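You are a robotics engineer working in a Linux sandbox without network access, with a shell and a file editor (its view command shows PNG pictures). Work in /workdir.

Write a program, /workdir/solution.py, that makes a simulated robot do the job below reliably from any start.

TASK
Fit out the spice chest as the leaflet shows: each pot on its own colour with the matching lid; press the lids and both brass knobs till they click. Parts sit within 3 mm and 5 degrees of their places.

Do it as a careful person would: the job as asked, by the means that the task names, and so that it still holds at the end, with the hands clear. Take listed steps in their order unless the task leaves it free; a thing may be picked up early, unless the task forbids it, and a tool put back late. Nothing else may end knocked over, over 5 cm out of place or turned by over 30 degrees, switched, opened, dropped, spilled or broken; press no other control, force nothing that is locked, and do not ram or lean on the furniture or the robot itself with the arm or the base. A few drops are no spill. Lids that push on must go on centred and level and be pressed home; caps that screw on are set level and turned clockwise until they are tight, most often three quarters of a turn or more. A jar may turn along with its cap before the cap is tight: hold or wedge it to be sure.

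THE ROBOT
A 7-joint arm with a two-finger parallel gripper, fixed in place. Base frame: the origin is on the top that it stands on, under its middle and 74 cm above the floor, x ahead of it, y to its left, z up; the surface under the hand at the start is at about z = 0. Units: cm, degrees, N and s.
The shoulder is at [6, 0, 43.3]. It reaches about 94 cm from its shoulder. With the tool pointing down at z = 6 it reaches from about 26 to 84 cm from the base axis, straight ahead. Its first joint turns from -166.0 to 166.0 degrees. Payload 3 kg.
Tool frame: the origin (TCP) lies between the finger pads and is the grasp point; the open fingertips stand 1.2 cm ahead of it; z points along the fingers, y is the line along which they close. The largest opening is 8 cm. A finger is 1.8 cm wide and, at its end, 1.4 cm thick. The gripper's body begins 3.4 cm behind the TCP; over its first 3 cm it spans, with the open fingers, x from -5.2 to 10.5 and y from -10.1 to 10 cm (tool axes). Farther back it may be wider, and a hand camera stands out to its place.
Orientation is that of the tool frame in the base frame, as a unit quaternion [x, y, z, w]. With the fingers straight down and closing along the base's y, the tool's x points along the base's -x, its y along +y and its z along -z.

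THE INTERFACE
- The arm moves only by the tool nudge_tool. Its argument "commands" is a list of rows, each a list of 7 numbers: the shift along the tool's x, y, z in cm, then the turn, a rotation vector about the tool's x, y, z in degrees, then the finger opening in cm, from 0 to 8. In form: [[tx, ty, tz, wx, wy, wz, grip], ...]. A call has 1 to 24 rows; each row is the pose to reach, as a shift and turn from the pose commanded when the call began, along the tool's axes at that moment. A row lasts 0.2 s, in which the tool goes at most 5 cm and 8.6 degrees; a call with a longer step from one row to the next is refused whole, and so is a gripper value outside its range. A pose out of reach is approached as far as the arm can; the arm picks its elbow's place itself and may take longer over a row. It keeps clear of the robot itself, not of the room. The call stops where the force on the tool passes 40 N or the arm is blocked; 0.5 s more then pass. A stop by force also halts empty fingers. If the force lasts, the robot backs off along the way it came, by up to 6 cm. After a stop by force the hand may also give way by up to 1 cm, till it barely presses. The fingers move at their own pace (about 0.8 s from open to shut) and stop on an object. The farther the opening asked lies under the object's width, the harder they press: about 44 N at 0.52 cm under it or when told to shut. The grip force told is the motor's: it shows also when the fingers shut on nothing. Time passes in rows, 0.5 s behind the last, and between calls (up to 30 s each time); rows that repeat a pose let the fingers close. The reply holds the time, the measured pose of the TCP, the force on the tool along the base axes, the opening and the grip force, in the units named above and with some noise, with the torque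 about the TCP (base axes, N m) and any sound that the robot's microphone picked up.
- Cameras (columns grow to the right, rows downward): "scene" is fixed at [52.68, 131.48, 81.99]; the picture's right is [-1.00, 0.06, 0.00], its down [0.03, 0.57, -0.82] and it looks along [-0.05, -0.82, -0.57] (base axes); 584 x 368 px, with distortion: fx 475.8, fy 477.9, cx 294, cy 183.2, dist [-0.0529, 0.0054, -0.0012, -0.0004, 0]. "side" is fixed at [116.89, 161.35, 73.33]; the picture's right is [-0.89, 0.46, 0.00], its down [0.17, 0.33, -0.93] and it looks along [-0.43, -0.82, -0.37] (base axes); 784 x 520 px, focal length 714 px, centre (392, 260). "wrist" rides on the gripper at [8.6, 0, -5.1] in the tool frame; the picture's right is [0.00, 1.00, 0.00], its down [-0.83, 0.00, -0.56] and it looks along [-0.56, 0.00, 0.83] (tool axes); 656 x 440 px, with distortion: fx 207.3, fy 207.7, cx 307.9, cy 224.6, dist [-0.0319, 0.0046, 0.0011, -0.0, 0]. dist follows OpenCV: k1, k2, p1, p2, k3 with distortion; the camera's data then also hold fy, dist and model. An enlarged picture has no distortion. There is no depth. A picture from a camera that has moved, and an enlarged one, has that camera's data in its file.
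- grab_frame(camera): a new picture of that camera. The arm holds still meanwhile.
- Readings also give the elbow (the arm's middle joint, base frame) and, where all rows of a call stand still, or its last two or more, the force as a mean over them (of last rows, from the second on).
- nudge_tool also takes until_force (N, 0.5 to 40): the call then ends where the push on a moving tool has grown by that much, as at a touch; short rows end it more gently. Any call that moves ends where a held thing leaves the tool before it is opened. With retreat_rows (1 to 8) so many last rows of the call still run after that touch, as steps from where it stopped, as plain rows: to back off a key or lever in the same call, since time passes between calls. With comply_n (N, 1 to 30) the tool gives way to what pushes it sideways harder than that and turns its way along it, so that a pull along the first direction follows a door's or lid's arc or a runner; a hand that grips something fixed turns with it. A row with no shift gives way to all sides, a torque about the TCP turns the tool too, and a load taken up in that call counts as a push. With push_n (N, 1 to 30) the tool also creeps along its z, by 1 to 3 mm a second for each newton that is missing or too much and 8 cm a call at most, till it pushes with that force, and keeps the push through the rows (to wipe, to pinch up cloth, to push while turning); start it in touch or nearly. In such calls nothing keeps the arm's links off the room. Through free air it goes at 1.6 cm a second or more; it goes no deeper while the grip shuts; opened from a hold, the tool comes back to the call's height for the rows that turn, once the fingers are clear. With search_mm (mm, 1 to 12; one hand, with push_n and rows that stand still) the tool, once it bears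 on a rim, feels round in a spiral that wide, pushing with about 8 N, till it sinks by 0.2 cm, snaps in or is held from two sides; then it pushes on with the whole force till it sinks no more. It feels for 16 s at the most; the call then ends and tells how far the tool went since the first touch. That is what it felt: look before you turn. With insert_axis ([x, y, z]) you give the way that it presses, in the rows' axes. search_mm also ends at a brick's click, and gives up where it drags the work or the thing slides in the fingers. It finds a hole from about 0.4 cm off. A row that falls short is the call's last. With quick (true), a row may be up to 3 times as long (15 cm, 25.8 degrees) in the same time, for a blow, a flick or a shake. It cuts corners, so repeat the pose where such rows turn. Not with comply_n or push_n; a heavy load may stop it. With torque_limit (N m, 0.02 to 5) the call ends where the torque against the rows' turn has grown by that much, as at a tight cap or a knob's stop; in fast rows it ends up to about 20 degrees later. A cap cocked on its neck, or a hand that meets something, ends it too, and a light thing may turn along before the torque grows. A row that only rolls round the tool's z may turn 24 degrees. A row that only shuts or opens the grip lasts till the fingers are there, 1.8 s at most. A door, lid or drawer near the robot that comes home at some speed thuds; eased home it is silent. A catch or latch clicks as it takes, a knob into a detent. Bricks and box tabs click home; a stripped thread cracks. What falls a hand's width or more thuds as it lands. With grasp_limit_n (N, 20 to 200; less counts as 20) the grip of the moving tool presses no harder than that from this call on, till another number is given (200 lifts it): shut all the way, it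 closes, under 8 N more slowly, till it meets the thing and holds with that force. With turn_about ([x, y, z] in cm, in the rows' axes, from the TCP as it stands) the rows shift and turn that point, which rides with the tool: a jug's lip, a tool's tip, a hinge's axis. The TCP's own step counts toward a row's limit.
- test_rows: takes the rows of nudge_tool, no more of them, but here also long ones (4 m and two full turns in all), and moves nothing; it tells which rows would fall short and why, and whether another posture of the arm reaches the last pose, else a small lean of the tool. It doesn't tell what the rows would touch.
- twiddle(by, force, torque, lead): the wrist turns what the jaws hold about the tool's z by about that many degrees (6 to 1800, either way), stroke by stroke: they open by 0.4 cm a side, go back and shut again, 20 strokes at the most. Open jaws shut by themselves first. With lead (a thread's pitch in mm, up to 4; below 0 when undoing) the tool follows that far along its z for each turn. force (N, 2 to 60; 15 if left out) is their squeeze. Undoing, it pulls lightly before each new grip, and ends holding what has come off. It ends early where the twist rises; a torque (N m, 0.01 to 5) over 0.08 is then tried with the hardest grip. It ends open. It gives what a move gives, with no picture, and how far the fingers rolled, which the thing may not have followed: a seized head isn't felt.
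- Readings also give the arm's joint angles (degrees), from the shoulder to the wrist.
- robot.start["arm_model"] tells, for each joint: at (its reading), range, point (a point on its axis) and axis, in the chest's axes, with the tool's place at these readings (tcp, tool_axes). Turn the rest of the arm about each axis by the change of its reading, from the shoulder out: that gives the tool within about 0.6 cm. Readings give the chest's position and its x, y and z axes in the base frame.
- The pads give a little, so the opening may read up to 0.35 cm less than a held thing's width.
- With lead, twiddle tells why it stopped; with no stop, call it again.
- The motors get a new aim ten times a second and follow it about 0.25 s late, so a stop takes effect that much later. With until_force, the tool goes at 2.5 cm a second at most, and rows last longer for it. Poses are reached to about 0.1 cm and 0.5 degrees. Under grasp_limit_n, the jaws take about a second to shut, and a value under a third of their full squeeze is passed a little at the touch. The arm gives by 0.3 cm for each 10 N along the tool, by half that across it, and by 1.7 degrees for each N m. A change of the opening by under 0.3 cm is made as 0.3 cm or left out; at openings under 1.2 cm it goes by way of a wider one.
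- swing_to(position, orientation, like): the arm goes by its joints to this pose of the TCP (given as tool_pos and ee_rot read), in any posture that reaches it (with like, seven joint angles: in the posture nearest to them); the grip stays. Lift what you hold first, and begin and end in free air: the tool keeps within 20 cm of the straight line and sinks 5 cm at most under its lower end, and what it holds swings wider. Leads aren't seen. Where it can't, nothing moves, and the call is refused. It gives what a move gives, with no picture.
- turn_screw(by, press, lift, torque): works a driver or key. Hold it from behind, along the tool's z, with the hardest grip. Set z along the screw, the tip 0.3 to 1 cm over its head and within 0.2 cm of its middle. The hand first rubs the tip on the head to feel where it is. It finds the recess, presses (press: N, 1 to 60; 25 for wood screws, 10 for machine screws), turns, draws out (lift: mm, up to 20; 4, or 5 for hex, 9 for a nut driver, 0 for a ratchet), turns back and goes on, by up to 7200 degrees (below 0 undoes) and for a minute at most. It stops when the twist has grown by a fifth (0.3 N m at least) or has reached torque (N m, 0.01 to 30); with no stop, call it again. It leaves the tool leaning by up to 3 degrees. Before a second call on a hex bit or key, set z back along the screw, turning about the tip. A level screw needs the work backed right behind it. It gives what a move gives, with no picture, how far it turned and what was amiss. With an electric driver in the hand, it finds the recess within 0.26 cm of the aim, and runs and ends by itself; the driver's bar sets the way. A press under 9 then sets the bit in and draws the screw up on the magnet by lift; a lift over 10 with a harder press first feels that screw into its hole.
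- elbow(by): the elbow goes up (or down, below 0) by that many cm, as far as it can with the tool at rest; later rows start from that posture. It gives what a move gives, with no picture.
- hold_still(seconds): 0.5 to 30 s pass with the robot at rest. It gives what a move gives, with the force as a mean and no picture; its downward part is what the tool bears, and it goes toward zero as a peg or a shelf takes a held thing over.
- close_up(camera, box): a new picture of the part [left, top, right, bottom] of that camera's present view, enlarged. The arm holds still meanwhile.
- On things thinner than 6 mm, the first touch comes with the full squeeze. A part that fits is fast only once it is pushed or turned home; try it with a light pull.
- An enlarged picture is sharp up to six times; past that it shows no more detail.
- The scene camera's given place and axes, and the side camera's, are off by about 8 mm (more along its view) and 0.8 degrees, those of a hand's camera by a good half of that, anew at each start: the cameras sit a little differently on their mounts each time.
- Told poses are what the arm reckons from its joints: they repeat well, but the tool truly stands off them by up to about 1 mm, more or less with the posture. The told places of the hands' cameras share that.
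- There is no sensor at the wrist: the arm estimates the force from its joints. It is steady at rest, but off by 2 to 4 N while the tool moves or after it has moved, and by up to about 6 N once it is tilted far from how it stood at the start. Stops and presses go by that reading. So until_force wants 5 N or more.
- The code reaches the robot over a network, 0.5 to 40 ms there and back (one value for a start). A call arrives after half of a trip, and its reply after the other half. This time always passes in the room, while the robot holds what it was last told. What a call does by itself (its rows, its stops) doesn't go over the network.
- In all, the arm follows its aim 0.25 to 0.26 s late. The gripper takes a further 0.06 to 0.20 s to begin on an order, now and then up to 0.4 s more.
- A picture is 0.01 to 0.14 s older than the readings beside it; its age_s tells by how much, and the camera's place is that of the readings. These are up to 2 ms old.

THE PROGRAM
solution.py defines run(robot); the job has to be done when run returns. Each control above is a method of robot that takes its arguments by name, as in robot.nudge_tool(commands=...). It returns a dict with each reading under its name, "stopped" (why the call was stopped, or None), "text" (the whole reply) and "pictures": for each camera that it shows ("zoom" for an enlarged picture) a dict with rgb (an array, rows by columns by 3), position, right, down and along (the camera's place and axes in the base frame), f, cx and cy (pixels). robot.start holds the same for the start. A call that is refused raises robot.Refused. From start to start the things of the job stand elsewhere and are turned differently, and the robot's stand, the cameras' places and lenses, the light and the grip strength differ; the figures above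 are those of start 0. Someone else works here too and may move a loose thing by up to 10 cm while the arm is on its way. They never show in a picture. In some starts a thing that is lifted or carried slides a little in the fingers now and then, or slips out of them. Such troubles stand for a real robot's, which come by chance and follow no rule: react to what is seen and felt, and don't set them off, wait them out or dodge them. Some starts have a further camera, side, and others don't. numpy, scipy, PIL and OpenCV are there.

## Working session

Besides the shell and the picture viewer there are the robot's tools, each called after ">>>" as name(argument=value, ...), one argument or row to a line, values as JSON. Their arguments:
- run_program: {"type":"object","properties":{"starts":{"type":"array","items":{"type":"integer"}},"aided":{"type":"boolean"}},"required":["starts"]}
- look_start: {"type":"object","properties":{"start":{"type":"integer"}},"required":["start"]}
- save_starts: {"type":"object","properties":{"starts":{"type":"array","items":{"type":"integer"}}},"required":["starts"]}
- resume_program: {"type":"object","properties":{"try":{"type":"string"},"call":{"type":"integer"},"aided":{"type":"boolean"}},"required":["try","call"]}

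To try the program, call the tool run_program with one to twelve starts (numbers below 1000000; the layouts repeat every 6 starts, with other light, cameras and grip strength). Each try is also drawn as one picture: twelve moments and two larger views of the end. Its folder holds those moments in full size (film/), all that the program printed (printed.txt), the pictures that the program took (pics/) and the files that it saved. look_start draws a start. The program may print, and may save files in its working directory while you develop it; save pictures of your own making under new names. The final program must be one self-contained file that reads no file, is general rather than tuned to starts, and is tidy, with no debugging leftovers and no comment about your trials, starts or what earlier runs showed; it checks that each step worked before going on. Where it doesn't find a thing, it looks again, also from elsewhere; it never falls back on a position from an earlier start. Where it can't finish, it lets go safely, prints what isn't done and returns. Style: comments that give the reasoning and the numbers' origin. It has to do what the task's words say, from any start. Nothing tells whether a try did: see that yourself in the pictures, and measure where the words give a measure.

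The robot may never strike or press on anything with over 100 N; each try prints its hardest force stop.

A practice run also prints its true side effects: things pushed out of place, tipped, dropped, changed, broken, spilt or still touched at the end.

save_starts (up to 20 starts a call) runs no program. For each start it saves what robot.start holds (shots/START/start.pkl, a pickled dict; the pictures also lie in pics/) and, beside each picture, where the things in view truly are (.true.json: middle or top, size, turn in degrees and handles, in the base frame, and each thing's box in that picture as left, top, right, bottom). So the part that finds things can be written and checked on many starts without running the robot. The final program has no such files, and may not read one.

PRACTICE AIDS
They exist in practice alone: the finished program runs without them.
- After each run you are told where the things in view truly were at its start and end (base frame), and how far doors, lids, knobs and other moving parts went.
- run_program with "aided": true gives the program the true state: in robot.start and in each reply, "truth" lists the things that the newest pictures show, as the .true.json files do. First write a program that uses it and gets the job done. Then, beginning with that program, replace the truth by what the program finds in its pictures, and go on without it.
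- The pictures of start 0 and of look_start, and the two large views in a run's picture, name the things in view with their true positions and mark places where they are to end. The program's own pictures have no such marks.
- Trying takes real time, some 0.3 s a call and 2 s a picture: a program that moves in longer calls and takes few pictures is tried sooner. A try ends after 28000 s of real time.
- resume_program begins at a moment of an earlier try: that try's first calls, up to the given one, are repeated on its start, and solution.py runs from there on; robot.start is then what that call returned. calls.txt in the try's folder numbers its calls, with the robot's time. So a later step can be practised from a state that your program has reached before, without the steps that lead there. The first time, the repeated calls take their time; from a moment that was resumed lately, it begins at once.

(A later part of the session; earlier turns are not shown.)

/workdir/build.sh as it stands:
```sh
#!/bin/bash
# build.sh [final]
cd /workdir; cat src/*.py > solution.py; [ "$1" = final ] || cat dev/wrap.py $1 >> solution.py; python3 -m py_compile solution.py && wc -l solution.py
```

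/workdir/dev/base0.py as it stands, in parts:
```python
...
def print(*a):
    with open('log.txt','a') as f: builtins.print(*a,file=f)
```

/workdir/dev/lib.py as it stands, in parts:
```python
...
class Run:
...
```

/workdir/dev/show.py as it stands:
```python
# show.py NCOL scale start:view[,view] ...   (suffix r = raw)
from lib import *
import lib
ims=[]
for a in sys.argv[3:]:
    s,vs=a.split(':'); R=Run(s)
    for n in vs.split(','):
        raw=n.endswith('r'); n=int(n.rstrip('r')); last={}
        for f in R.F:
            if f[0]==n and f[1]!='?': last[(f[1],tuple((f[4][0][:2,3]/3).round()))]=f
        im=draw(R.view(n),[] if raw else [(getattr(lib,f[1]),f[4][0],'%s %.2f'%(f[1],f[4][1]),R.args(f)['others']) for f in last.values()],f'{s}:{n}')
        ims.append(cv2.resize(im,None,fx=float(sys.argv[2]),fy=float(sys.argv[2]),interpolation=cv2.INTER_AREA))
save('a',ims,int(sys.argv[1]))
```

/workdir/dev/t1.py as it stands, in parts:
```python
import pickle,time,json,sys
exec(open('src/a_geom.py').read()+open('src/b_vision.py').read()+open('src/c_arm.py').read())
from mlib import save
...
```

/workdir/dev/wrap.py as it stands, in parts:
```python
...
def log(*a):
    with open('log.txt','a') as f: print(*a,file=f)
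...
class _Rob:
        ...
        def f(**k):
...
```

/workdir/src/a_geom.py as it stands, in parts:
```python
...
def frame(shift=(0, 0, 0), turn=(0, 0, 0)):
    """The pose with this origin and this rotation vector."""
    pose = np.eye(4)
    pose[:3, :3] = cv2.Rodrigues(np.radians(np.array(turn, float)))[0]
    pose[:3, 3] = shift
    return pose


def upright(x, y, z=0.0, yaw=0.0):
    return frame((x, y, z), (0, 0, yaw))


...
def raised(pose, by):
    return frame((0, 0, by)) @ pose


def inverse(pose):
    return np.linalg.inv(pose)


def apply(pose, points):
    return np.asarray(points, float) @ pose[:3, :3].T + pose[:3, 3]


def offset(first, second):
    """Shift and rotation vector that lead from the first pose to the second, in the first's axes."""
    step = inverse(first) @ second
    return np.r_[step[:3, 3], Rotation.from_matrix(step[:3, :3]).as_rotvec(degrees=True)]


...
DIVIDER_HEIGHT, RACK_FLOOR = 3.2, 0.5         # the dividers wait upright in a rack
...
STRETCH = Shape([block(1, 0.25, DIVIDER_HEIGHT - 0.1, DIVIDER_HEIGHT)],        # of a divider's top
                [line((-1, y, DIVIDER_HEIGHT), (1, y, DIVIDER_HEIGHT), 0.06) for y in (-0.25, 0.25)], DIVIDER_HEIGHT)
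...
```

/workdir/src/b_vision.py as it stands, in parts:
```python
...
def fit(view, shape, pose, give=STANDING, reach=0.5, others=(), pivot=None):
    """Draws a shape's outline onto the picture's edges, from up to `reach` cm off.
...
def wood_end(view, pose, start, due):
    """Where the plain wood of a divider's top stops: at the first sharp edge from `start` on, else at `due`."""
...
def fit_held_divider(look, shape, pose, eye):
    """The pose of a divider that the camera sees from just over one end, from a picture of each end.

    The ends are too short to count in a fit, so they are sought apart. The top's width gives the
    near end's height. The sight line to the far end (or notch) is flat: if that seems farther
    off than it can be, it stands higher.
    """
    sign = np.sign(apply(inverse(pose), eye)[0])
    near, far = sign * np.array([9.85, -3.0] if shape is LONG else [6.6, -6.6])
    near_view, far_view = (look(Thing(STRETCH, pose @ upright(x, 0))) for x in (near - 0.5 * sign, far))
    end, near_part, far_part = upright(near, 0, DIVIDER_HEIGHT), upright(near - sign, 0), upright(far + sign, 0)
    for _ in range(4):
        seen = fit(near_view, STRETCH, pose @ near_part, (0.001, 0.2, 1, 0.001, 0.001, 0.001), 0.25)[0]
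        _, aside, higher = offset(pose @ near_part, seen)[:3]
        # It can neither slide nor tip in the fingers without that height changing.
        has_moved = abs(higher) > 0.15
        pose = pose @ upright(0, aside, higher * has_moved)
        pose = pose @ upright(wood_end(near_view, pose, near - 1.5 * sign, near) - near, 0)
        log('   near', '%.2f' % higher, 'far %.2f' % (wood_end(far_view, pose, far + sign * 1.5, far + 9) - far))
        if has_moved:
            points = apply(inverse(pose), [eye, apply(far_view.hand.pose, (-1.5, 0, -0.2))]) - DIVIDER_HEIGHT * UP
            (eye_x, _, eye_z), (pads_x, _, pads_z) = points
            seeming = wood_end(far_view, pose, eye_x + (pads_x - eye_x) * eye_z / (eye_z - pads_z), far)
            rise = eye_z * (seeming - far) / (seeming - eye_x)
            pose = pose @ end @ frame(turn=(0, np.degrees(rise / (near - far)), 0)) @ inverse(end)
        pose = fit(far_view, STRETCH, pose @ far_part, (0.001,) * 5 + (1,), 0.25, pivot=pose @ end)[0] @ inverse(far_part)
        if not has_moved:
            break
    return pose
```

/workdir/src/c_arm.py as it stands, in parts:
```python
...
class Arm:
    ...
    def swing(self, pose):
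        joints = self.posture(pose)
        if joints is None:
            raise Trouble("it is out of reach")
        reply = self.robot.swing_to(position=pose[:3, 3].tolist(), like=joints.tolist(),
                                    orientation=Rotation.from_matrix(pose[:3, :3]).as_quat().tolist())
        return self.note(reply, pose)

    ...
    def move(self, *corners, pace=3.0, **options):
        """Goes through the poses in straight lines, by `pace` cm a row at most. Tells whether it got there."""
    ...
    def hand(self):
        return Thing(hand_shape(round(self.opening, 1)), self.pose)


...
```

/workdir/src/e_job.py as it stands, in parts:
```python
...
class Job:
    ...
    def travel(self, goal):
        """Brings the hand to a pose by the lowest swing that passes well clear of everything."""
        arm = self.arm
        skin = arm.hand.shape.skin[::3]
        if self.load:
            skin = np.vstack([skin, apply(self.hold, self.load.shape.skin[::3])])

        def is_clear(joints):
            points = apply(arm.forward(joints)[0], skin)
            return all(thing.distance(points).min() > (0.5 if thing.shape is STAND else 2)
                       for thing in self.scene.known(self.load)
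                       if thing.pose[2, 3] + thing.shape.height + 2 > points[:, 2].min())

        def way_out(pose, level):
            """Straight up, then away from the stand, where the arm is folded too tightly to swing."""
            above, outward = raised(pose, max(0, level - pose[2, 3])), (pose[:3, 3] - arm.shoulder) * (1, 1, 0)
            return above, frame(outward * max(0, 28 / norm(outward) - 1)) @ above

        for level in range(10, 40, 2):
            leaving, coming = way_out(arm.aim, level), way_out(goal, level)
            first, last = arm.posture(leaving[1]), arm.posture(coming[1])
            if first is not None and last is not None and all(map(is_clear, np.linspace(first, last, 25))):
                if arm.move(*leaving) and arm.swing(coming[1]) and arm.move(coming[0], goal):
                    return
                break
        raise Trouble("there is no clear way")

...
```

>>> run_program(
  starts=[14],
)

```text
start 14: the program ran to its end; ended at 194 s after 215 calls; force stops 0; side effects: sc pot brown is still touched; picture: runs/014_start14/film.png
truly, at the start (base frame, cm): teak chest base middle [49.7, 20.6, 3.0], turned -141.0 degrees; long divider middle [42.4, -12.4, 2.1], turned -148.0 degrees; short divider middle [38.2, -5.6, 2.1], turned -148.0 degrees; short divider middle [40.3, -9.0, 2.1], turned -148.0 degrees; brown spice pot middle [79.6, 41.7, 2.5], turned -165.0 degrees; red spice pot middle [76.7, 25.5, 2.5], turned -120.0 degrees; yellow spice pot middle [60.1, 39.8, 2.5], turned -133.0 degrees; green spice pot middle [64.1, 33.3, 2.5], turned -148.0 degrees; black spice pot middle [53.0, 47.9, 2.5], turned -105.0 degrees; chest cover middle [64.9, 7.9, 3.9], turned -137.0 degrees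; white spice pot middle [61.2, 54.8, 2.5], turned -130.0 degrees; red pot lid middle [19.4, 0.3, 1.1], turned -148.0 degrees; brown pot lid middle [31.9, 26.0, 1.1], turned -164.0 degrees; white pot lid middle [33.4, -0.2, 1.1], turned -124.0 degrees; green pot lid middle [20.1, 11.2, 1.1], turned -170.0 degrees; black pot lid middle [36.9, 6.3, 1.1], turned -131.0 degrees
truly, at the end (base frame, cm): teak chest base middle [49.7, 20.6, 3.0], turned -141.0 degrees; long divider middle [49.7, 20.6, 3.6], turned -141.0 degrees; short divider middle [52.2, 22.6, 3.6], turned -51.0 degrees; short divider middle [47.2, 18.6, 3.6], turned -51.0 degrees; brown spice pot middle [71.7, 41.6, 2.5], turned -168.0 degrees; red spice pot middle [76.7, 25.5, 2.5], turned -120.0 degrees; yellow spice pot middle [60.1, 39.8, 2.5], turned -133.0 degrees; green spice pot middle [64.1, 33.3, 2.5], turned -148.0 degrees; black spice pot middle [53.0, 47.9, 2.5], turned -105.0 degrees; chest cover middle [64.9, 7.9, 3.9], turned -137.0 degrees; white spice pot middle [61.2, 54.8, 2.5], turned -130.0 degrees; red pot lid middle [19.4, 0.3, 1.1], turned -148.0 degrees; brown pot lid middle [31.9, 26.0, 1.1], turned -164.0 degrees; white pot lid middle [33.4, -0.2, 1.1], turned -124.0 degrees; green pot lid middle [20.1, 11.2, 1.1], turned -170.0 degrees; black pot lid middle [36.9, 6.3, 1.1], turned -131.0 degrees
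TypeError: can't multiply sequence by non-int of type 'numpy.bool'
```

```bash
cd /workdir && ./sm 14; ./lg 14 | tail -12 | cut -c1-200
```

```text
Pl-0.0) M4 L-0.41 left0.04, SEATED long divider [-0.1 0.03 0.22 0.35 0.59 0.04]
Pl-0.0) M9 M10 M4 M4 L-0.40 L-0.44 L-0.40 left0.06, SEATED first short divider [-0.14 0.02 0.29 0.43 1.81 0.14]
Pl-0.0) M5 M4 L-0.45 L-0.32 L-0.41 left0.03, SEATED second short divider [-0.13 -0.06 0.22 -0.88 1.85 -0.11]
Pl28.0) NOTE retry reach brown pot (79.65 41.63 -0.00 y0.00 t0.0)
Pl28.0) Pl-0.0)   File "solution.py", line 1231, in run
    job.take(thing, anchor.pose @ place)
    ~~~~~~~~^^^^^^^^^^^^^^^^^^^^^^^^^^^^
  File "solution.py", line 1075, in take
    self.see_hold()
    ~~~~~~~~~~~~~^^
  File "solution.py", line 1097, in see_hold
    log('   firm %.2f loose %.2f' % (firm[1], loose[1]), 'v%d' % view.n, 'SLID' * slid)
                                                                         ~~~~~~~^~~~~~
TypeError: can't multiply sequence by non-int of type 'numpy.bool'

real 174 cpu 31 views 114
```

```bash
cd /workdir && sed -i "s/'SLID' \* slid/'SLID' * int(slid)/" src/e_job.py; ./lg 14 | grep -E "near" | tr -d '\n' | tr -s ' '; echo; ./lg 14 | awk '/PLAN brown pot/,/Traceback/' | cut -c1-170 | head -40;  ./lg 14 | grep -E "^MISS"
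```

```text
 near -0.17 far 0.10 near -0.00 far -0.00 near -0.07 far -0.01 near -0.10 far -0.02 near 0.05 far -0.05 near 0.06 far -0.06 near 0.12 far -0.10 near -0.07 far -0.23 near -0.22 far 0.27 near -0.02 far -0.01 near 0.13 far -0.01 near 0.21 far -0.51 near 0.01 far 0.01 near -0.07 far 0.02 near -0.00 far 0.03 near -0.04 far 0.00 near 0.03 far 0.07 near 0.02 far 0.05 near 0.05 far 0.06 near 0.06 far -0.01 near -0.06 far -0.30 near -0.17 far 0.14 near -0.01 far -0.01 near 0.10 far -0.00 near 0.20 far -0.42 near 0.01 far 0.01 near -0.06 far -0.03 near -0.02 far -0.06 near 0.03 far -0.04 near 0.03 far -0.03 near 0.14 far -0.02
PLAN brown pot (79.53 41.59 -0.00 y0.00 t0.0) [4.71 5.07] (79.41 41.52 5.08 y-150.0 l28.0)
  #185 nudge 1  (50.30 24.81 11.73 y129.0 l-0.7) F [0.4, -1.0, -1.8] M [0.34, -0.18, -0.16] op 6.02 0.0 t 158.8   
  #186 nudge 2  (50.30 24.80 11.73 y129.0 l-0.7) F [0.3, -1.0, -1.7] M [0.35, -0.19, -0.16] op 6.02 0.2 t 159.7   
  #187 swing 0  (76.55 39.90 11.26 y-150.2 l27.8) F [-0.3, -2.2, -2.0] M [0.26, -0.43, -0.17] op 6.02 0.1 t 162.3 [  28   65    2   74   -4   13 -178]  
  #188 nudge 2  (76.55 39.90 11.29 y-150.2 l27.9) F [-0.3, -2.2, -2.0] M [0.24, -0.43, -0.15] op 6.02 0.1 t 163.2   
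   fit v104 locate POT (79.65 41.63 -0.00 y0.00 t0.0) s0.81 v1.00 d [ 0.12  0.04 -0.    0.   -0.   -0.  ]
  #191 test every row is in reach
  #192 nudge 16 {'until_force': 12} (79.48 41.58 5.13 y-150.2 l27.9) F [0.6, -2.8, -1.9] M [0.27, -0.42, 0.02] op 6.02 0.2 t 167.2   
   fit v105 locate POT (79.64 41.45 -0.03 y0.00 t0.0) s0.23 v1.00 d [-0.02 -0.19 -0.03 -0.05  0.01 -0.  ]
  #194 nudge 3  (76.62 39.93 11.26 y-150.2 l27.9) F [0.7, -1.5, -2.1] M [0.33, -0.25, -0.03] op 6.02 0.0 t 168.4   
NOTE retry reach brown pot (79.65 41.63 -0.00 y0.00 t0.0)
PLAN brown pot (79.65 41.63 -0.00 y0.00 t0.0) [4.71 5.06] (79.53 41.56 5.08 y-150.0 l28.0)
  #195 nudge 1  (76.66 39.93 11.26 y-150.2 l27.9) F [0.7, -1.5, -1.9] M [0.35, -0.34, -0.02] op 6.02 0.0 t 171.8   
  #196 nudge 2  (76.66 39.93 11.26 y-150.2 l27.9) F [0.7, -1.6, -1.9] M [0.35, -0.33, -0.01] op 6.02 0.0 t 172.7   
  #197 swing 0  (76.66 39.93 11.26 y-150.2 l27.9) F [0.6, -1.5, -1.9] M [0.35, -0.34, -0.02] op 6.02 0.0 t 173.4 [  27   66    3   73   -6   14 -176]  
  #198 nudge 2  (76.66 39.93 11.26 y-150.2 l27.9) F [0.7, -1.5, -1.9] M [0.34, -0.34, -0.01] op 6.02 0.1 t 174.3   
   fit v106 review POT (79.79 41.63 -0.00 y0.00 t0.0) s0.18 v1.00 d [ 0.14  0.   -0.    0.   -0.    0.  ]
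   fit v107 locate POT (79.70 41.47 -0.00 y0.00 t0.0) s0.23 v1.00 d [ 0.05 -0.16 -0.    0.   -0.   -0.  ]
  #201 nudge 7  (76.66 39.90 30.89 y-150.3 l27.8) F [-0.5, -1.3, -1.5] M [-0.02, -0.5, -0.12] op 6.02 0.0 t 176.4   
  #202 swing 0  (49.54 20.28 31.04 y24.8 l22.0) F [1.1, -0.2, -0.6] M [-0.07, -0.1, -0.21] op 6.02 0.0 t 181.3 [ 26  10  -1 122   0  70   0]  
   fit v108 review POT (64.23 33.15 -0.00 y0.00 t0.0) s0.42 v1.00 d [ 0.08  0.04 -0.   -0.    0.    0.  ]
   fit v109 search POT (71.68 41.35 -0.00 y0.00 t0.0) s0.79 v1.00 d [-0.07 -0.02 -0.    0.   -0.    0.  ]
PLAN brown pot (71.68 41.35 -0.00 y0.00 t0.0) [0.92] (71.68 41.35 4.80 y75.0 l-0.0)
  #205 nudge 1  (49.55 20.29 31.03 y25.0 l22.0) F [1.0, -0.2, -0.7] M [-0.07, -0.11, -0.22] op 6.02 0.0 t 183.3   
  #206 nudge 2  (49.55 20.29 31.03 y24.9 l21.9) F [1.0, -0.2, -0.7] M [-0.07, -0.11, -0.22] op 6.02 0.0 t 184.3   
  #207 swing 0  (71.68 41.33 11.73 y75.0 l-0.2) F [0.0, -0.1, -1.1] M [0.19, -0.15, -0.03] op 6.02 0.1 t 186.8 [ 32  68   1  56  -1  56 -43]  
  #208 nudge 2  (71.68 41.37 11.79 y75.0 l-0.2) F [-0.3, -0.1, -0.9] M [0.22, -0.1, -0.15] op 6.02 0.0 t 187.7   
   fit v111 locate POT (71.69 41.43 -0.00 y-0.02 t0.0) s0.78 v1.00 d [ 0.01  0.08 -0.    0.    0.   -0.03]
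  #211 test every row is in reach
  #212 nudge 16 {'until_force': 12} (71.68 41.44 4.83 y75.0 l-0.2) F [-0.2, -1.6, -0.4] M [-0.04, -0.07, -0.05] op 6.02 0.1 t 191.8   
   fit v112 locate POT (71.71 41.48 -0.09 y-0.04 t0.1) s0.92 v1.00 d [ 0.02  0.05 -0.09  0.08  0.08 -0.01]
  #214 nudge 1  (71.69 41.44 4.84 y75.0 l-0.2) F [-0.2, -1.5, -0.3] M [-0.05, -0.08, -0.05] op 4.74 40.2 t 193.5   
Traceback (most recent call last):
MISS 0.040 [ 0.01 -0.03 -2.57  0.07  0.05  0.03]
MISS 0.088 [ 0.14 -0.04 -3.66  0.04 -1.13 -0.14]
MISS 0.096 [-0.06  0.04 -3.55  0.01  0.    0.31]
MISS 0.042 [ 0.04 -0.   -3.55  0.01  0.   -0.17]
MISS 0.042 [-0.01  0.02 -3.55  0.01  0.   -0.16]
MISS 0.053 [ 0.03  0.04 -3.65  0.1  -0.79  0.12]
MISS 0.036 [-0.02 -0.03 -3.58 -0.09  0.14  0.12]
```

```bash
cd /workdir/dev; python3 - <<'E'
from lib import *
R=Run('14'); print(sorted({f[0] for f in R.F if f[1]=='STRETCH'}))
E
python3 show.py 4 0.6 14:57,59,61,63,58,60,62,64
```

```text
[39, 40, 41, 42, 43, 44, 46, 47, 48, 49, 50, 51, 56, 57, 58, 59, 60, 61, 63, 64, 65, 66, 67, 68, 69, 70, 71, 72, 73, 74, 75, 76, 77, 78, 83, 84, 85, 86, 87, 88, 90, 91, 92, 93, 94, 95, 96, 97, 98, 99, 100, 101]
```

View /workdir/pics/a.png

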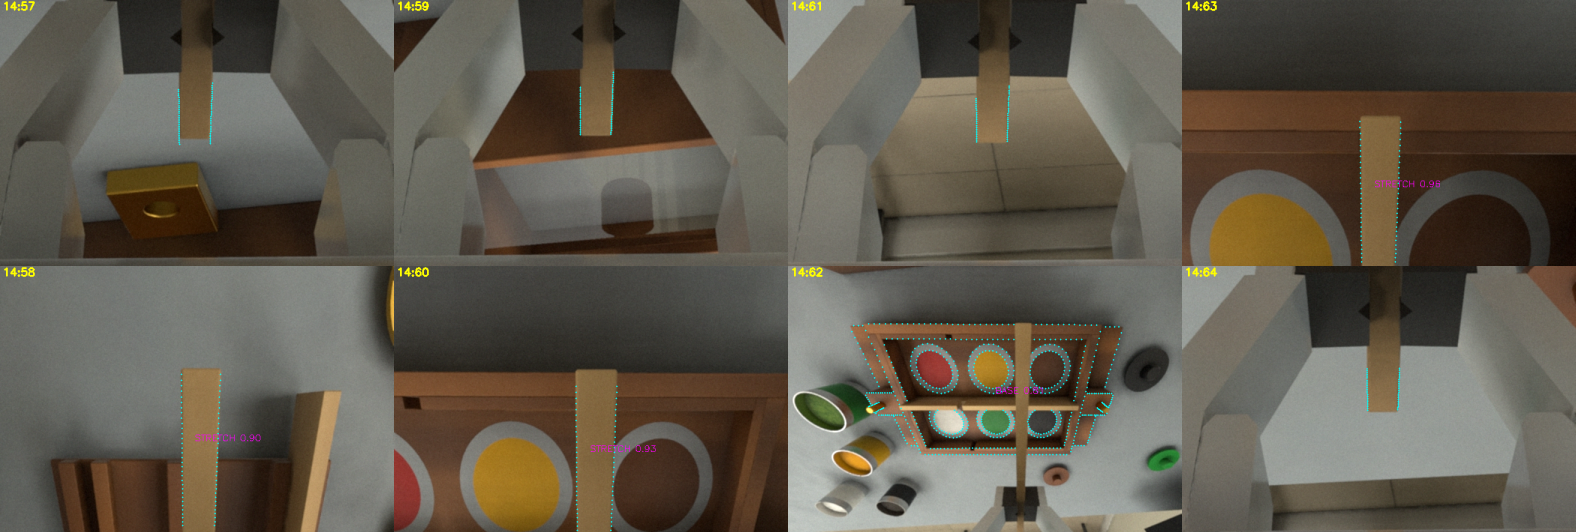

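```bash
cd /workdir && python3 - <<'E'
p='src/b_vision.py'; s=open(p).read()
a=s.index('    end, near_part, far_part =')
s=s[:a]+'''    end, near_part, far_part = upright(near, 0, DIVIDER_HEIGHT), upright(near - sign, 0), upright(far + sign, 0)

    def errors(pose):
        """How far the near end lies farther out, aside and higher than it would at that pose, and the far end higher."""
        seen = fit(near_view, STRETCH, pose @ near_part, (0.001, 0.2, 1, 0.001, 0.001, 0.001), 0.25)[0]
        _, aside, higher = offset(pose @ near_part, seen)[:3]
        out = wood_end(near_view, pose @ upright(0, aside), near - 1.5 * sign, near) - near
        pose = pose @ upright(out, aside)
        (eye_x, _, eye_z), (pads_x, _, pads_z) = apply(
            inverse(raised(pose, DIVIDER_HEIGHT)), [eye, apply(far_view.hand.pose, (-1.5, 0, -0.2))])
        seeming = wood_end(far_view, pose, eye_x + (pads_x - eye_x) * eye_z / (eye_z - pads_z), far)
        return out, aside, higher, eye_z * (seeming - far) / (seeming - eye_x)

    out, aside, higher, rise = errors(pose)
    log('   near %.2f far %.2f' % (higher, rise))
    # Bevelled edges make the near end's height unsure by 2 mm, so small changes are passed over.
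    for _ in range(3 if abs(higher) > 0.35 or abs(rise) > 0.13 else 0):
        pose = pose @ upright(out, aside, higher)
        pose = pose @ end @ frame(turn=(0, np.degrees(errors(pose)[3] / (near - far)), 0)) @ inverse(end)
        out, aside, higher, _ = errors(pose)
    pose = pose @ upright(out, aside)
    return fit(far_view, STRETCH, pose @ far_part, (0.001,) * 5 + (1,), 0.25, pivot=pose @ end)[0] @ inverse(far_part)
'''
s=s.replace("inverse(raised(pose, DIVIDER_HEIGHT))","inverse(pose @ upright(0, 0, DIVIDER_HEIGHT))")
open(p,'w').write(s)
p='src/c_arm.py'; s=open(p).read()
open(p,'w').write(s)
p='src/e_job.py'; s=open(p).read()
s=s.replace('''                if arm.move(*leaving) and arm.swing(coming[1]) and arm.move(coming[0], goal):
                    return
''','''                if arm.move(*leaving) and arm.swing(coming[1]) and arm.move(coming[0], goal):
                    return
''')
open(p,'w').write(s)
E
./build.sh
```

```text
1287 solution.py
```

>>> run_program(
  starts=[14,4],
)

```text
start 14: the program ran to its end; ended at 648 s after 585 calls; force stops 0; side effects: sc lid white is still touched; picture: runs/015_start14/film.png
truly, at the start (base frame, cm): teak chest base middle [49.7, 20.6, 3.0], turned -141.0 degrees; long divider middle [42.4, -12.4, 2.1], turned -148.0 degrees; short divider middle [38.2, -5.6, 2.1], turned -148.0 degrees; short divider middle [40.3, -9.0, 2.1], turned -148.0 degrees; brown spice pot middle [79.6, 41.7, 2.5], turned -165.0 degrees; red spice pot middle [76.7, 25.5, 2.5], turned -120.0 degrees; yellow spice pot middle [60.1, 39.8, 2.5], turned -133.0 degrees; green spice pot middle [64.1, 33.3, 2.5], turned -148.0 degrees; black spice pot middle [53.0, 47.9, 2.5], turned -105.0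 degrees; chest cover middle [64.9, 7.9, 3.9], turned -137.0 degrees; white spice pot middle [61.2, 54.8, 2.5], turned -130.0 degrees; red pot lid middle [19.4, 0.3, 1.1], turned -148.0 degrees; brown pot lid middle [31.9, 26.0, 1.1], turned -164.0 degrees; white pot lid middle [33.4, -0.2, 1.1], turned -124.0 degrees; green pot lid middle [20.1, 11.2, 1.1], turned -170.0 degrees; black pot lid middle [36.9, 6.3, 1.1], turned -131.0 degrees
truly, at the end (base frame, cm): teak chest base middle [49.8, 21.0, 3.0], turned -142.0 degrees; long divider middle [49.8, 21.1, 3.6], turned -142.0 degrees; short divider middle [52.4, 23.0, 3.6], turned -52.0 degrees; short divider middle [47.3, 19.0, 3.6], turned -52.0 degrees; brown spice pot middle [47.5, 14.4, 4.5], turned 4.0 degrees; red spice pot middle [57.1, 22.6, 4.5], turned -141.0 degrees; yellow spice pot middle [51.9, 18.5, 4.5], turned 175.0 degrees; green spice pot middle [47.9, 23.6, 4.5], turned -140.0 degrees; black spice pot middle [42.6, 19.3, 4.5], turned 7.0 degrees; chest cover middle [64.9, 7.9, 3.9], turned -137.0 degrees; white spice pot middle [52.9, 27.6, 4.5], turned -137.0 degrees; red pot lid middle [56.9, 22.4, 7.8], turned -55.0 degrees; brown pot lid middle [47.5, 14.4, 7.6], turned -162.0 degrees; white pot lid middle [53.2, 28.3, 14.9], turned -70.0 degrees; green pot lid middle [47.9, 23.6, 7.6], turned 33.0 degrees; black pot lid middle [42.6, 19.3, 7.5], turned -124.0 degrees
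<run_path>.Trouble: the white pot isn't where it was

start 4: the program ran to its end; ended at 540 s after 478 calls; force stops 0; side effects: none; picture: runs/015_start4/film.png
truly, at the start (base frame, cm): teak chest base middle [48.8, 20.3, 3.0], turned -135.0 degrees; long divider middle [42.1, -13.3, 2.1], turned -145.0 degrees; short divider middle [37.5, -6.7, 2.1], turned -145.0 degrees; short divider middle [39.8, -10.0, 2.1], turned -145.0 degrees; brown spice pot middle [77.8, 45.1, 2.5], turned -119.0 degrees; red spice pot middle [73.4, 36.3, 2.5], turned -104.0 degrees; yellow spice pot middle [53.1, 41.7, 2.5], turned -144.0 degrees; green spice pot middle [59.4, 38.0, 2.5], turned -135.0 degrees; black spice pot middle [67.0, 41.4, 2.5], turned -138.0 degrees; chest cover middle [63.3, 10.5, 3.9], turned -139.0 degrees; white spice pot middle [64.1, 50.7, 2.5], turned -133.0 degrees; red pot lid middle [18.6, 14.1, 1.1], turned -167.0 degrees; brown pot lid middle [35.6, 26.8, 1.1], turned -168.0 degrees; white pot lid middle [32.6, 0.2, 1.1], turned -130.0 degrees; green pot lid middle [24.9, 3.2, 1.1], turned -113.0 degrees; black pot lid middle [39.3, 4.2, 1.1], turned -132.0 degrees
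truly, at the end (base frame, cm): teak chest base middle [48.8, 20.3, 3.0], turned -135.0 degrees; long divider middle [48.8, 20.3, 3.6], turned -135.0 degrees; short divider middle [51.1, 22.6, 3.6], turned -45.0 degrees; short divider middle [46.5, 18.0, 3.6], turned -45.0 degrees; brown spice pot middle [46.6, 13.5, 4.5], turned 77.0 degrees; red spice pot middle [55.8, 22.7, 4.5], turned -134.0 degrees; yellow spice pot middle [51.1, 18.1, 4.5], turned 157.0 degrees; green spice pot middle [46.5, 22.7, 4.5], turned -119.0 degrees; black spice pot middle [41.9, 18.1, 4.5], turned -78.0 degrees; chest cover middle [63.3, 10.5, 3.9], turned -139.0 degrees; white spice pot middle [51.2, 27.3, 4.5], turned -133.0 degrees; red pot lid middle [18.6, 14.1, 1.1], turned -167.0 degrees; brown pot lid middle [46.6, 13.5, 7.6], turned -78.0 degrees; white pot lid middle [32.6, 0.2, 1.1], turned -130.0 degrees; green pot lid middle [24.9, 3.2, 1.1], turned -113.0 degrees; black pot lid middle [39.3, 4.2, 1.1], turned -132.0 degrees
<run_path>.Trouble: the fingers can't get round it
```

```bash
cd /workdir; for s in 14 4; do ./sm $s; ./lg $s | tail -3 | cut -c1-200; done
```

```text
Pl-0.0) M5 M9 M7 M6 L-0.37 left0.07, SEATED long divider [-0.12 -0. 0.19 -0.19 0.46 0.07]
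Pl-0.0) M5 M9 M8 M6 L-0.38 L-0.35 L-0.37 left0.09, SEATED first short divider [-0.07 -0.05 0.2 0.26 1.88 0.16]
Pl-0.0) M10 M16 M3 L-0.43 L-0.40 L-0.33 left0.06, SEATED second short divider [-0.1 -0.1 0.24 -0.38 2.02 -0.07]
Pl28.0) M5 L-0.31 left0.10, SEATED brown pot [0.02 0.01 0.13 0.04 0.08 0. ]
Pl-0.0) M6 L-0.37 left0.06, SEATED yellow pot [ 0.01 -0.05 0.09 0.12 0.05 -0. ]
Pl0.0) M2 L-0.36 left0.05, SEATED red pot [ 0.06 -0.07 0.06 0.11 -0.05 0. ]
Pl-0.0) M3 L-0.43 left0.07, SEATED black pot [-0.01 0.04 0.09 0.17 0.09 0. ]
Pl-0.0) M4 L-0.36 left0.08, SEATED green pot [ 0.03 -0.04 0.11 0.06 -0.05 -0. ]
Pl-0.0) M5 L-0.36 left0.10, SEATED white pot [ 0.05 -0.05 0.16 0.12 -0.08 -0. ]
Pl0.0) M3 L-0.44 left0.12, NOTE click False
SEATED brown lid [ 0.04 -0.03 0.16 0.18 -0.06 -0. ]
Pl10.0) M4 L-0.37 left0.14, NOTE click True
SEATED yellow lid [-0.02 0. 0.06 0.11 -0.13 -0. ]
Pl48.0) NOTE retry reach red lid None
Pl10.0) M34 M3 L-0.34 left0.24, NOTE click False
SEATED red lid [-0.19 0.08 0.28 0.39 4.39 -0.01]
Pl-0.0) M6 M6 M7 M6 L-0.46 left0.09, NOTE click True
SEATED black lid [ 0.1 -0.03 0.02 0.03 -0.2 -0. ]
Pl-20.0) M5 M4 L-0.38 left0.13, NOTE click False
SEATED green lid [ 0.1 0.01 0.14 0.09 -0.14 0. ]
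Pl10.0) <run_path>.Trouble: the white pot isn't where it was

real 613 cpu 98 views 248
Pl-0.0) M5 M7 M4 M8 L-0.43 left0.00, SEATED long divider [ 0.07 0.04 0.01 0.16 -0.04 0.28]
Pl-0.0) M4 L-0.45 L-0.33 L-0.40 left0.05, SEATED first short divider [-0.07 -0.04 0.11 -0.08 1.08 -0.03]
Pl-0.0) M3 L-0.37 L-0.37 L-0.40 left0.10, SEATED second short divider [-0.09 -0.01 0.15 0.54 1.16 -0.05]
Pl28.0) M4 L-0.44 left0.09, SEATED brown pot [ 0.07 -0.04 0.12 -0.03 -0.03 0. ]
Pl0.0) M5 L-0.36 left0.09, SEATED yellow pot [ 0.09 0.04 0.1 -0.03 -0.04 0. ]
Pl0.0) M4 L-0.43 left0.07, SEATED red pot [ 0.06 -0.06 0.1 -0.09 0. -0. ]
Pl0.0) M5 L-0.40 left0.04, SEATED black pot [ 0.07 -0.02 0.06 0.02 -0.07 -0. ]
Pl-0.0) M5 L-0.35 left0.05, SEATED green pot [ 0.05 0.01 0.06 -0.12 -0.06 -0. ]
Pl0.0) M3 L-0.40 left0.06, SEATED white pot [ 0.05 -0.01 0.08 -0.06 -0.16 -0. ]
Pl-0.0) M4 L-0.40 left0.11, NOTE click False
SEATED brown lid [ 0.08 -0.03 0.13 -0.04 -0. 0. ]
Pl10.0) M3 L-0.37 left0.12, NOTE click False
SEATED yellow lid [-0.08 -0.01 0.12 -0.02 -0.02 -0. ]
Pl28.0) NOTE retry reach red lid (18.63 14.04 -0.00 y0.00 t0.0)
Pl28.0) NOTE retry reach red lid (18.62 14.05 -0.00 y0.00 t0.0)
Pl28.0) NOTE retry reach red lid (18.60 14.05 -0.00 y0.00 t0.0)
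Pl28.0) NOTE retry reach red lid (18.62 14.05 -0.00 y0.00 t0.0)
Pl28.0) NOTE retry reach red lid (18.63 14.05 -0.00 y0.00 t0.0)
Pl28.0) NOTE retry reach red lid (18.61 14.05 -0.00 y0.00 t0.0)
<run_path>.Trouble: the fingers can't get round it

real 487 cpu 92 views 199
```

```bash
cd /workdir && cat > sh <<'E'
#!/bin/bash
sed -e "s/{'until_force': np.float64(\([0-9]*\)[.0-9]*)}/u\1/" -e "s/{'until_force': \([0-9]*\)[.0-9]*}/u\1/" -e 's/ as was asked; the commanded.*line,\?//' -e 's/ as was asked; the commanded *//' -e 's/ t [0-9.]* / /' -e 's/, / /g' -e 's/ M \[[^]]*\]//' | tr -s ' ' | cut -c1-${1:-150}
E
chmod +x sh; for s in 14 4; do ./lg $s | awk '/^PLAN/{p=$0~/lid/} p' | grep -B4 -A4 "^LEFT" | grep -E "nudge|NOTE" | ./sh; done; ./lg 4 | awk '/PLAN red lid/,/NOTE/' | head -12 | ./sh
```

```text
 #404 nudge 6 u9 (46.73 14.00 8.72 y68.9 l0.1) F [0.2 -1.0 -1.3] op 1.48 40.0 row 6: touchpos 
 #406 nudge 10 u12 (46.74 13.99 8.73 y68.9 l0.1) F [0.9 -1.0 -1.5] op 1.48 39.9 row 10: touchpo 
 #407 nudge 10 u12 (46.72 14.00 8.73 y68.9 l0.1) F [1.3 -0.5 -0.9] op 1.48 39.9 row 10: touchpo 
 #408 nudge 10 u12 (46.71 14.01 8.71 y68.9 l0.1) F [0.2 -1.1 0.0] op 1.48 39.9 row 7: touchpos 
 #409 nudge 10 u12 (46.75 13.99 8.72 y68.9 l0.1) F [0.2 -0.7 -1.7] op 1.48 39.8 row 9: touchpos 
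 #437 nudge 7 u9 (51.90 18.20 8.93 y39.0 l10.0) F [0.3 0.2 0.9] op 1.46 39.8 row 7: touchpos 
 #439 nudge 10 u12 (51.92 18.21 8.92 y39.0 l10.0) F [0.8 -0.4 1.3] op 1.46 39.9 row 9: touchpos 
 #440 nudge 11 u12 (51.86 18.21 8.92 y39.0 l10.0) F [0.9 -0.4 1.0] op 1.46 39.7 row 11: touchpo 
 #441 nudge 11 u12 (51.89 18.17 8.80 y39.0 l10.0) F [1.2 -0.7 -0.4] op 1.46 39.3 row 11: touchpo {'heard': 'snap'}
NOTE click True
 #482 nudge 7 u9 (57.33 22.73 9.06 y38.6 l11.9) F [-0.1 -0.2 -0.3] op 1.45 40.0 row 7: touchpos 
 #484 nudge 11 u12 (57.39 22.78 9.01 y38.6 l12.1) F [-0.6 -0.8 0.5] op 1.45 40.4 row 11: touchpo 
 #485 nudge 11 u12 (57.35 22.81 9.01 y38.6 l12.1) F [-0.2 -1.1 0.0] op 1.45 40.0 row 11: touchpo 
 #486 nudge 10 u12 (57.37 22.80 9.00 y38.6 l11.9) F [0.0 -0.3 -0.2] op 1.45 40.4 row 10: touchpo 
 #487 nudge 11 u12 (57.39 22.80 9.00 y38.6 l11.9) F [0.4 -0.1 -0.4] op 1.45 40.0 row 11: touchpo 
 #524 nudge 5 u9 (42.60 19.22 8.70 y38.9 l-0.0) F [0.0 -0.5 -0.7] op 1.45 39.9 row 5: touchpos 
 #526 nudge 11 u12 (42.61 19.25 8.61 y39.0 l-0.3) F [0.2 -0.1 8.5] op 1.45 40.0 
 #527 nudge 11 u12 (42.60 19.26 8.53 y39.0 l-0.0) F [0.1 -0.3 0.3] op 1.45 39.6 row 10: touchpo {'heard': 'snap'}
NOTE click True
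 #528 nudge 1 (42.59 19.26 8.53 y38.9 l-0.0) F [0.4 -0.1 -0.9] op 2.96 0.0 
 #559 nudge 6 u9 (47.73 23.39 8.98 y39.1 l-19.8) F [0.1 -1.3 -0.2] op 1.46 40.2 row 6: touchpos 
 #561 nudge 11 u12 (47.73 23.41 8.98 y39.2 l-19.9) F [0.3 -1.7 -0.2] op 1.46 39.4 row 11: touchpo 
 #562 nudge 11 u12 (47.74 23.42 8.98 y39.2 l-19.9) F [0.8 -2.2 -0.6] op 1.46 40.4 row 11: touchpo 
 #563 nudge 10 u12 (47.72 23.49 8.97 y39.2 l-19.9) F [1.3 -1.8 -0.1] op 1.46 40.3 row 10: touchpo 
 #564 nudge 10 u12 (47.73 23.49 8.97 y39.2 l-19.9) F [1.4 -1.0 -0.6] op 1.46 39.8 row 10: touchpo 
 #377 nudge 6 u9 (46.66 13.51 8.76 y59.8 l0.0) F [1.3 -1.4 4.4] op 1.47 35.2 row 5: touchpos 
 #379 nudge 11 u12 (46.66 13.52 8.78 y59.8 l0.0) F [2.3 -1.1 0.3] op 1.47 34.9 row 10: touchpo 
 #380 nudge 11 u12 (46.64 13.52 8.77 y59.8 l0.0) F [2.2 -0.3 0.7] op 1.47 35.2 row 7: touchpos 
 #381 nudge 11 u12 (46.66 13.53 8.77 y59.8 l0.0) F [2.2 -0.7 0.4] op 1.47 34.9 row 10: touchpo 
 #382 nudge 11 u12 (46.67 13.53 8.77 y59.8 l0.0) F [2.2 -0.6 0.8] op 1.47 34.7 row 10: touchpo 
 #410 nudge 7 u9 (51.24 18.23 8.91 y44.8 l10.0) F [-0.7 -1.1 0.3] op 1.47 34.5 row 7: touchpos 
 #412 nudge 10 u12 (51.24 18.22 8.92 y44.8 l10.1) F [-1.1 -0.6 0.0] op 1.47 35.0 row 10: touchpo 
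 #413 nudge 10 u12 (51.22 18.21 8.91 y44.8 l10.1) F [-1.9 -0.2 2.0] op 1.47 35.1 row 10: touchpo 
 #414 nudge 11 u12 (51.22 18.20 8.91 y44.8 l10.1) F [-1.2 0.1 0.8] op 1.47 35.4 row 11: touchpo 
 #415 nudge 10 u12 (51.20 18.19 8.91 y44.8 l10.1) F [-1.4 -0.4 1.0] op 1.47 35.1 row 9: touchpos 
PLAN red lid (18.66 14.01 -0.00 y-0.00 t0.0) [5.94 6.17 6.55 6.89] (18.80 14.04 2.53 y15.0 l28.0)
 #419 nudge 1 (51.96 18.99 15.77 y44.8 l10.1) F [0.3 0.0 -0.5] op 2.97 0.1 
 #420 nudge 2 (51.96 18.99 15.77 y44.8 l10.1) F [0.4 -0.2 -0.7] op 2.97 0.0 
 #421 swing 0 (26.47 19.08 9.99 y14.8 l27.7) F [1.2 -0.1 -0.8] op 2.97 0.0 [ 39 20 2 156 22 31 4] 
 #422 nudge 4 (21.94 14.88 8.76 y14.9 l27.7) F [1.5 -0.8 -0.2] op 2.97 0.1 
 fit v182 locate LID (18.63 14.04 -0.00 y0.00 t0.0) s0.95 v1.00 d [-0.03 0.03 -0. -0. 0. 0. ]
 #425 test every row is in reach
 #426 nudge 16 u12 (18.74 14.06 2.52 y15.0 l27.8) F [0.4 0.0 0.0] op 2.97 0.1 
 fit v183 locate LID (18.63 14.04 -0.00 y0.00 t0.0) s0.00 v0.00 d [-0. 0. 0. -0. 0. -0.]
 #428 nudge 3 (21.84 14.91 8.76 y15.0 l27.8) F [-0.2 -0.4 -1.1] op 2.97 0.0 
NOTE retry reach red lid (18.63 14.04 -0.00 y0.00 t0.0)
PLAN red lid (18.63 14.04 -0.00 y0.00 t0.0) [5.94 6.17 6.57 6.89] (18.77 14.07 2.53 y15.0 l28.0)
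```

```bash
cd /workdir && ./lg 14 | awk '/PLAN red lid/,/SEATED red lid/' | grep -v "u12 (57" | ./sh 140; ./lg 14 | awk '/PLAN white lid/,/Traceb/' | tail -4 | ./sh
```

```text
PLAN red lid (19.44 0.35 -0.00 y-0.00 t0.0) [8.53 9.69] (19.67 0.35 2.52 y-0.0 l48.0)
 #445 nudge 1 (52.72 18.85 15.78 y39.0 l10.0) F [-0.2 0.0 -1.2] op 2.98 0.1 
 #446 nudge 2 (52.72 18.86 15.78 y39.0 l10.0) F [-0.3 0.0 -1.3] op 2.98 0.1 
 #447 swing 0 (33.93 0.49 10.00 y-0.1 l47.6) F [1.3 0.1 -1.5] op 2.98 0.0 [ 1 29 0 141 1 58 0] 
 #448 nudge 5 (24.86 0.31 7.21 y0.2 l48.2) F [0.8 -0.5 -0.4] op 2.98 0.1 
 fit v199 locate LID (19.56 0.22 -0.00 y0.00 t0.0) s0.26 v1.00 d [ 0.11 -0.13 0. 0. -0. 0. ]
NOTE retry reach red lid None
 #451 nudge 8 (24.86 0.29 30.97 y0.2 l47.8) F [0.4 -0.3 -0.9] op 2.98 0.1 
 #452 swing 0 (49.57 20.37 30.98 y25.2 l21.9) F [0.3 -0.1 -1.2] op 2.98 0.0 [ 24 10 2 122 0 70 0] 
 fit v201 search LID (25.30 4.08 -0.00 y-0.00 t0.0) s0.80 v1.00 d [-0.04 -0.03 -0. 0. -0. -0. ]
PLAN red lid (25.30 4.08 -0.00 y-0.00 t0.0) [2.55 2.91] (25.34 4.05 2.39 y-30.0 l10.0)
 #455 nudge 1 (49.54 20.32 30.98 y25.1 l21.9) F [0.3 -0.1 -1.1] op 2.98 0.1 
 #456 nudge 2 (49.54 20.32 30.98 y25.1 l21.9) F [0.3 -0.2 -1.1] op 2.98 0.0 
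 #457 swing 0 (33.58 4.62 9.95 y-30.1 l10.1) F [1.6 0.0 -1.8] op 2.98 0.1 [ 12 19 6 164 50 7 -3] 
 #458 nudge 4 (26.40 3.39 9.35 y-30.0 l9.9) F [1.8 -0.6 -0.4] op 2.98 0.1 
 fit v203 locate LID (25.31 4.00 -0.00 y-0.00 t0.0) s0.84 v1.00 d [ 0.01 -0.08 -0. 0. 0. 0. ]
 #461 test every row is in reach
 #462 nudge 15 u12 (25.40 3.91 2.39 y-30.0 l9.9) F [-0.8 -0.7 -1.5] op 2.98 0.0 
 fit v204 locate LID (25.30 3.96 0.00 y-0.00 t0.0) s0.86 v0.82 d [-0.01 -0.04 0. 0. -0.01 -0. ]
 #464 nudge 1 (25.39 3.91 2.40 y-30.0 l9.9) F [-0.8 -0.8 -1.3] op 1.46 40.2 
 firm 0.84 loose 0.83 v205 
HOLD [ 0.05 -0.03 0.03 0.02 0.01 -0. ] (25.29 3.94 -0.00 y-0.03 t0.1)
 #466 nudge 6 (26.43 3.39 9.61 y-30.0 l10.0) F [0.5 -1.5 -1.9] op 1.46 40.3 
 firm 0.86 loose 0.49 v206 
HOLD [ 0.06 -0.04 0.03 -0.02 0.02 0.01] (26.31 3.42 7.20 y-0.04 t0.1)
 #468 nudge 5 (33.62 4.52 13.99 y-30.0 l9.9) F [0.3 -0.7 -0.5] op 1.46 40.2 
 #469 swing 0 (57.89 22.93 16.29 y38.7 l9.7) F [-1.2 -0.1 -1.8] op 1.45 39.8 [ 24 32 0 115 -4 42 -12] 
 #470 nudge 2 (57.89 22.94 16.29 y38.7 l9.8) F [-1.2 -0.2 -1.8] op 1.45 40.2 
 firm 0.36 loose 0.36 v207 
HOLD [ 0.02 -0.03 -0. 0.05 0.01 0. ] (57.85 22.87 13.91 y68.69 t0.2)
 fit v208 locate POT (57.01 22.36 2.01 y38.88 t0.0) s0.86 v1.00 d [ 0.28 0.15 0.04 0. -0. -0. ]
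 #473 nudge 1 (56.98 22.23 16.25 y38.7 l9.7) F [0.5 0.8 -1.1] op 1.45 39.8 
 #474 nudge 5 (57.08 22.42 10.26 y38.6 l9.7) F [0.4 -0.6 -1.1] op 1.45 40.4 
 #475 nudge 6 (57.04 22.40 9.71 y38.7 l9.7) F [1.1 -0.7 -1.0] op 1.45 40.1 
 firm 0.32 loose 0.46 v209 SLID
HOLD [ 0.38 -0.1 0.17 0.07 -1.75 0.16] (56.82 22.09 7.22 y68.52 t2.0)
MISS 0.337 [ 0.3 -0.06 -0.82 1.09 1.71 0.15]
 #477 nudge 1 (57.31 22.72 10.36 y38.6 l12.0) F [0.2 -0.8 -1.0] op 1.45 39.9 
 #478 nudge 7 (57.33 22.72 9.82 y38.6 l11.9) F [0.1 -0.7 -0.4] op 1.45 40.4 
 firm 0.48 loose 0.45 v210 
HOLD [ 0.04 0.02 -0.03 0.06 0.03 -0.03] (56.99 22.35 7.38 y68.48 t0.2)
MISS 0.030 [ 0.02 -0.02 -0.97 -0.22 -0.11 0.21]
 #480 nudge 12 u9 (57.30 22.71 9.10 y38.6 l12.1) F [0.1 -0.6 -0.6] op 1.45 39.9 
 firm 0.50 loose 0.49 v211 
HOLD [ 0.03 -0. -0.02 0.02 0.02 -0.04] (56.98 22.33 6.65 y68.51 t0.4)
LEDGE 0.6 -0.34
 #482 nudge 7 u9 (57.33 22.73 9.06 y38.6 l11.9) F [-0.1 -0.2 -0.3] op 1.45 40.0 row 7: touchpos 
 firm 0.49 loose 0.52 v212 
HOLD [ 0.02 0.08 -0.04 -0.05 0.04 0.01] (56.97 22.43 6.63 y68.42 t0.3)
LEFT 0.24
 #484 nudge 11 u12 (57.39 22.78 9.01 y38.6 l12.1) F [-0.6 -0.8 0.5] op 1.45 40.4 row 11: touchpo 
 #485 nudge 11 u12 (57.35 22.81 9.01 y38.6 l12.1) F [-0.2 -1.1 0.0] op 1.45 40.0 row 11: touchpo 
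 #486 nudge 10 u12 (57.37 22.80 9.00 y38.6 l11.9) F [0.0 -0.3 -0.2] op 1.45 40.4 row 10: touchpo 
 #487 nudge 11 u12 (57.39 22.80 9.00 y38.6 l11.9) F [0.4 -0.1 -0.4] op 1.45 40.0 row 11: touchpo 
NOTE click False
 #488 nudge 1 (57.38 22.80 8.99 y38.6 l11.9) F [0.4 -0.4 -0.7] op 3.04 0.2 
 #489 nudge 3 (58.44 23.68 15.84 y38.6 l11.9) F [0.5 0.8 -1.9] op 3.04 0.1 
 fit v213 locate LID (56.81 22.31 6.69 y38.85 t4.4) s0.54 v1.00 d [-0.19 0.08 0.28 0.39 4.39 -0.01]
SEATED red lid [-0.19 0.08 0.28 0.39 4.39 -0.01]
 firm 0.78 loose 0.76 v246 
HOLD [ 0.08 -0.11 0.01 0.02 -0.07 0. ] (53.26 28.21 13.84 y53.87 t0.1)
 fit v247 locate POT (52.78 27.26 1.94 y38.89 t0.0) s0.39 v1.00 d [ 0.07 0.12 0. 0. -0. -0. ]
Traceback (most recent call last):
```

```bash
cd /workdir; ./lg 14 | grep "locate POT" | tail -7 | ./sh; ./lg 14 | grep "firm" | awk '{printf "%s/%s%s ", $2,$4,$6}'; echo;  ./lg 4 | grep "firm" | awk '{printf "%s/%s%s ", $2,$4,$6}'; cd dev; python3 show.py 3 0.7 14:206,207,208,209,213,247
```

```text
 fit v175 locate POT (52.81 27.12 2.09 y38.89 t0.1) s0.90 v0.94 d [ 0.05 -0.05 0.16 0.12 -0.08 -0. ]
 fit v182 locate POT (46.73 13.89 2.02 y38.95 t0.0) s0.86 v1.00 d [-0.04 -0.03 0.04 0. -0. -0. ]
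 fit v193 locate POT (51.82 18.03 2.02 y38.94 t0.0) s0.84 v1.00 d [ 0.06 0.02 0.05 0. -0. 0. ]
 fit v208 locate POT (57.01 22.36 2.01 y38.88 t0.0) s0.86 v1.00 d [ 0.28 0.15 0.04 0. -0. -0. ]
 fit v220 locate POT (42.55 19.16 2.01 y38.89 t0.0) s0.80 v1.00 d [ 0.08 0.19 0.05 0. -0. 0. ]
 fit v235 locate POT (47.85 23.44 2.00 y38.86 t0.0) s0.81 v0.83 d [ 0.35 0.28 0.04 -0. -0. 0. ]
 fit v247 locate POT (52.78 27.26 1.94 y38.89 t0.0) s0.39 v1.00 d [ 0.07 0.12 0. 0. -0. -0. ]
0.83/0.82 0.86/0.86 0.76/0.77 0.82/0.82 0.81/0.82 0.85/0.86 0.84/0.85 0.87/0.88 0.75/0.76 0.79/0.79 0.79/0.81 0.73/0.73 0.89/0.89 0.91/0.92 0.78/0.79 0.81/0.82 0.80/0.81 0.69/0.69 0.82/0.83 0.89/0.90 0.86/0.88 0.77/0.77 0.79/0.79 0.67/0.67 0.88/0.88 0.92/0.93 0.87/0.89 0.89/0.89 0.88/0.89 0.74/0.75 0.77/0.77 0.82/0.82 0.86/0.88 0.86/0.88 0.86/0.86 0.71/0.71 0.78/0.79 0.74/0.72 0.78/0.61 0.77/0.78 0.74/0.77 0.76/0.77 0.88/0.89 0.85/0.85 0.76/0.74 0.75/0.76 0.80/0.80 0.79/0.78 0.84/0.83 0.86/0.49 0.36/0.36 0.32/0.46SLID 0.48/0.45 0.50/0.49 0.49/0.52 0.71/0.71 0.76/0.76 0.70/0.70 0.66/0.64 0.69/0.69 0.66/0.69 0.72/0.69 0.73/0.74 0.73/0.74 0.75/0.78 0.76/0.77 0.78/0.78 0.81/0.74 0.81/0.80 0.82/0.82 0.82/0.84 0.86/0.87 0.70/0.70 0.78/0.76 
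0.85/0.86 0.86/0.87 0.84/0.86 0.85/0.86 0.86/0.86 0.90/0.90 0.83/0.82 0.92/0.92 0.85/0.86 0.90/0.91 0.88/0.88 0.72/0.72 0.93/0.94 0.93/0.94 0.88/0.88 0.88/0.88 0.88/0.88 0.70/0.70 0.92/0.92 0.93/0.94 0.94/0.95 0.86/0.86 0.86/0.85 0.67/0.68 0.92/0.93 0.94/0.94 0.93/0.93 0.93/0.93 0.93/0.93 0.73/0.73 0.83/0.82 0.89/0.89 0.90/0.91 0.89/0.89 0.89/0.89 0.71/0.72 0.89/0.52 0.86/0.86 0.89/0.88 0.86/0.86 0.82/0.85 0.89/0.88 0.94/0.94 0.92/0.91 0.86/0.86 0.89/0.89 0.91/0.90 0.89/0.89 
```

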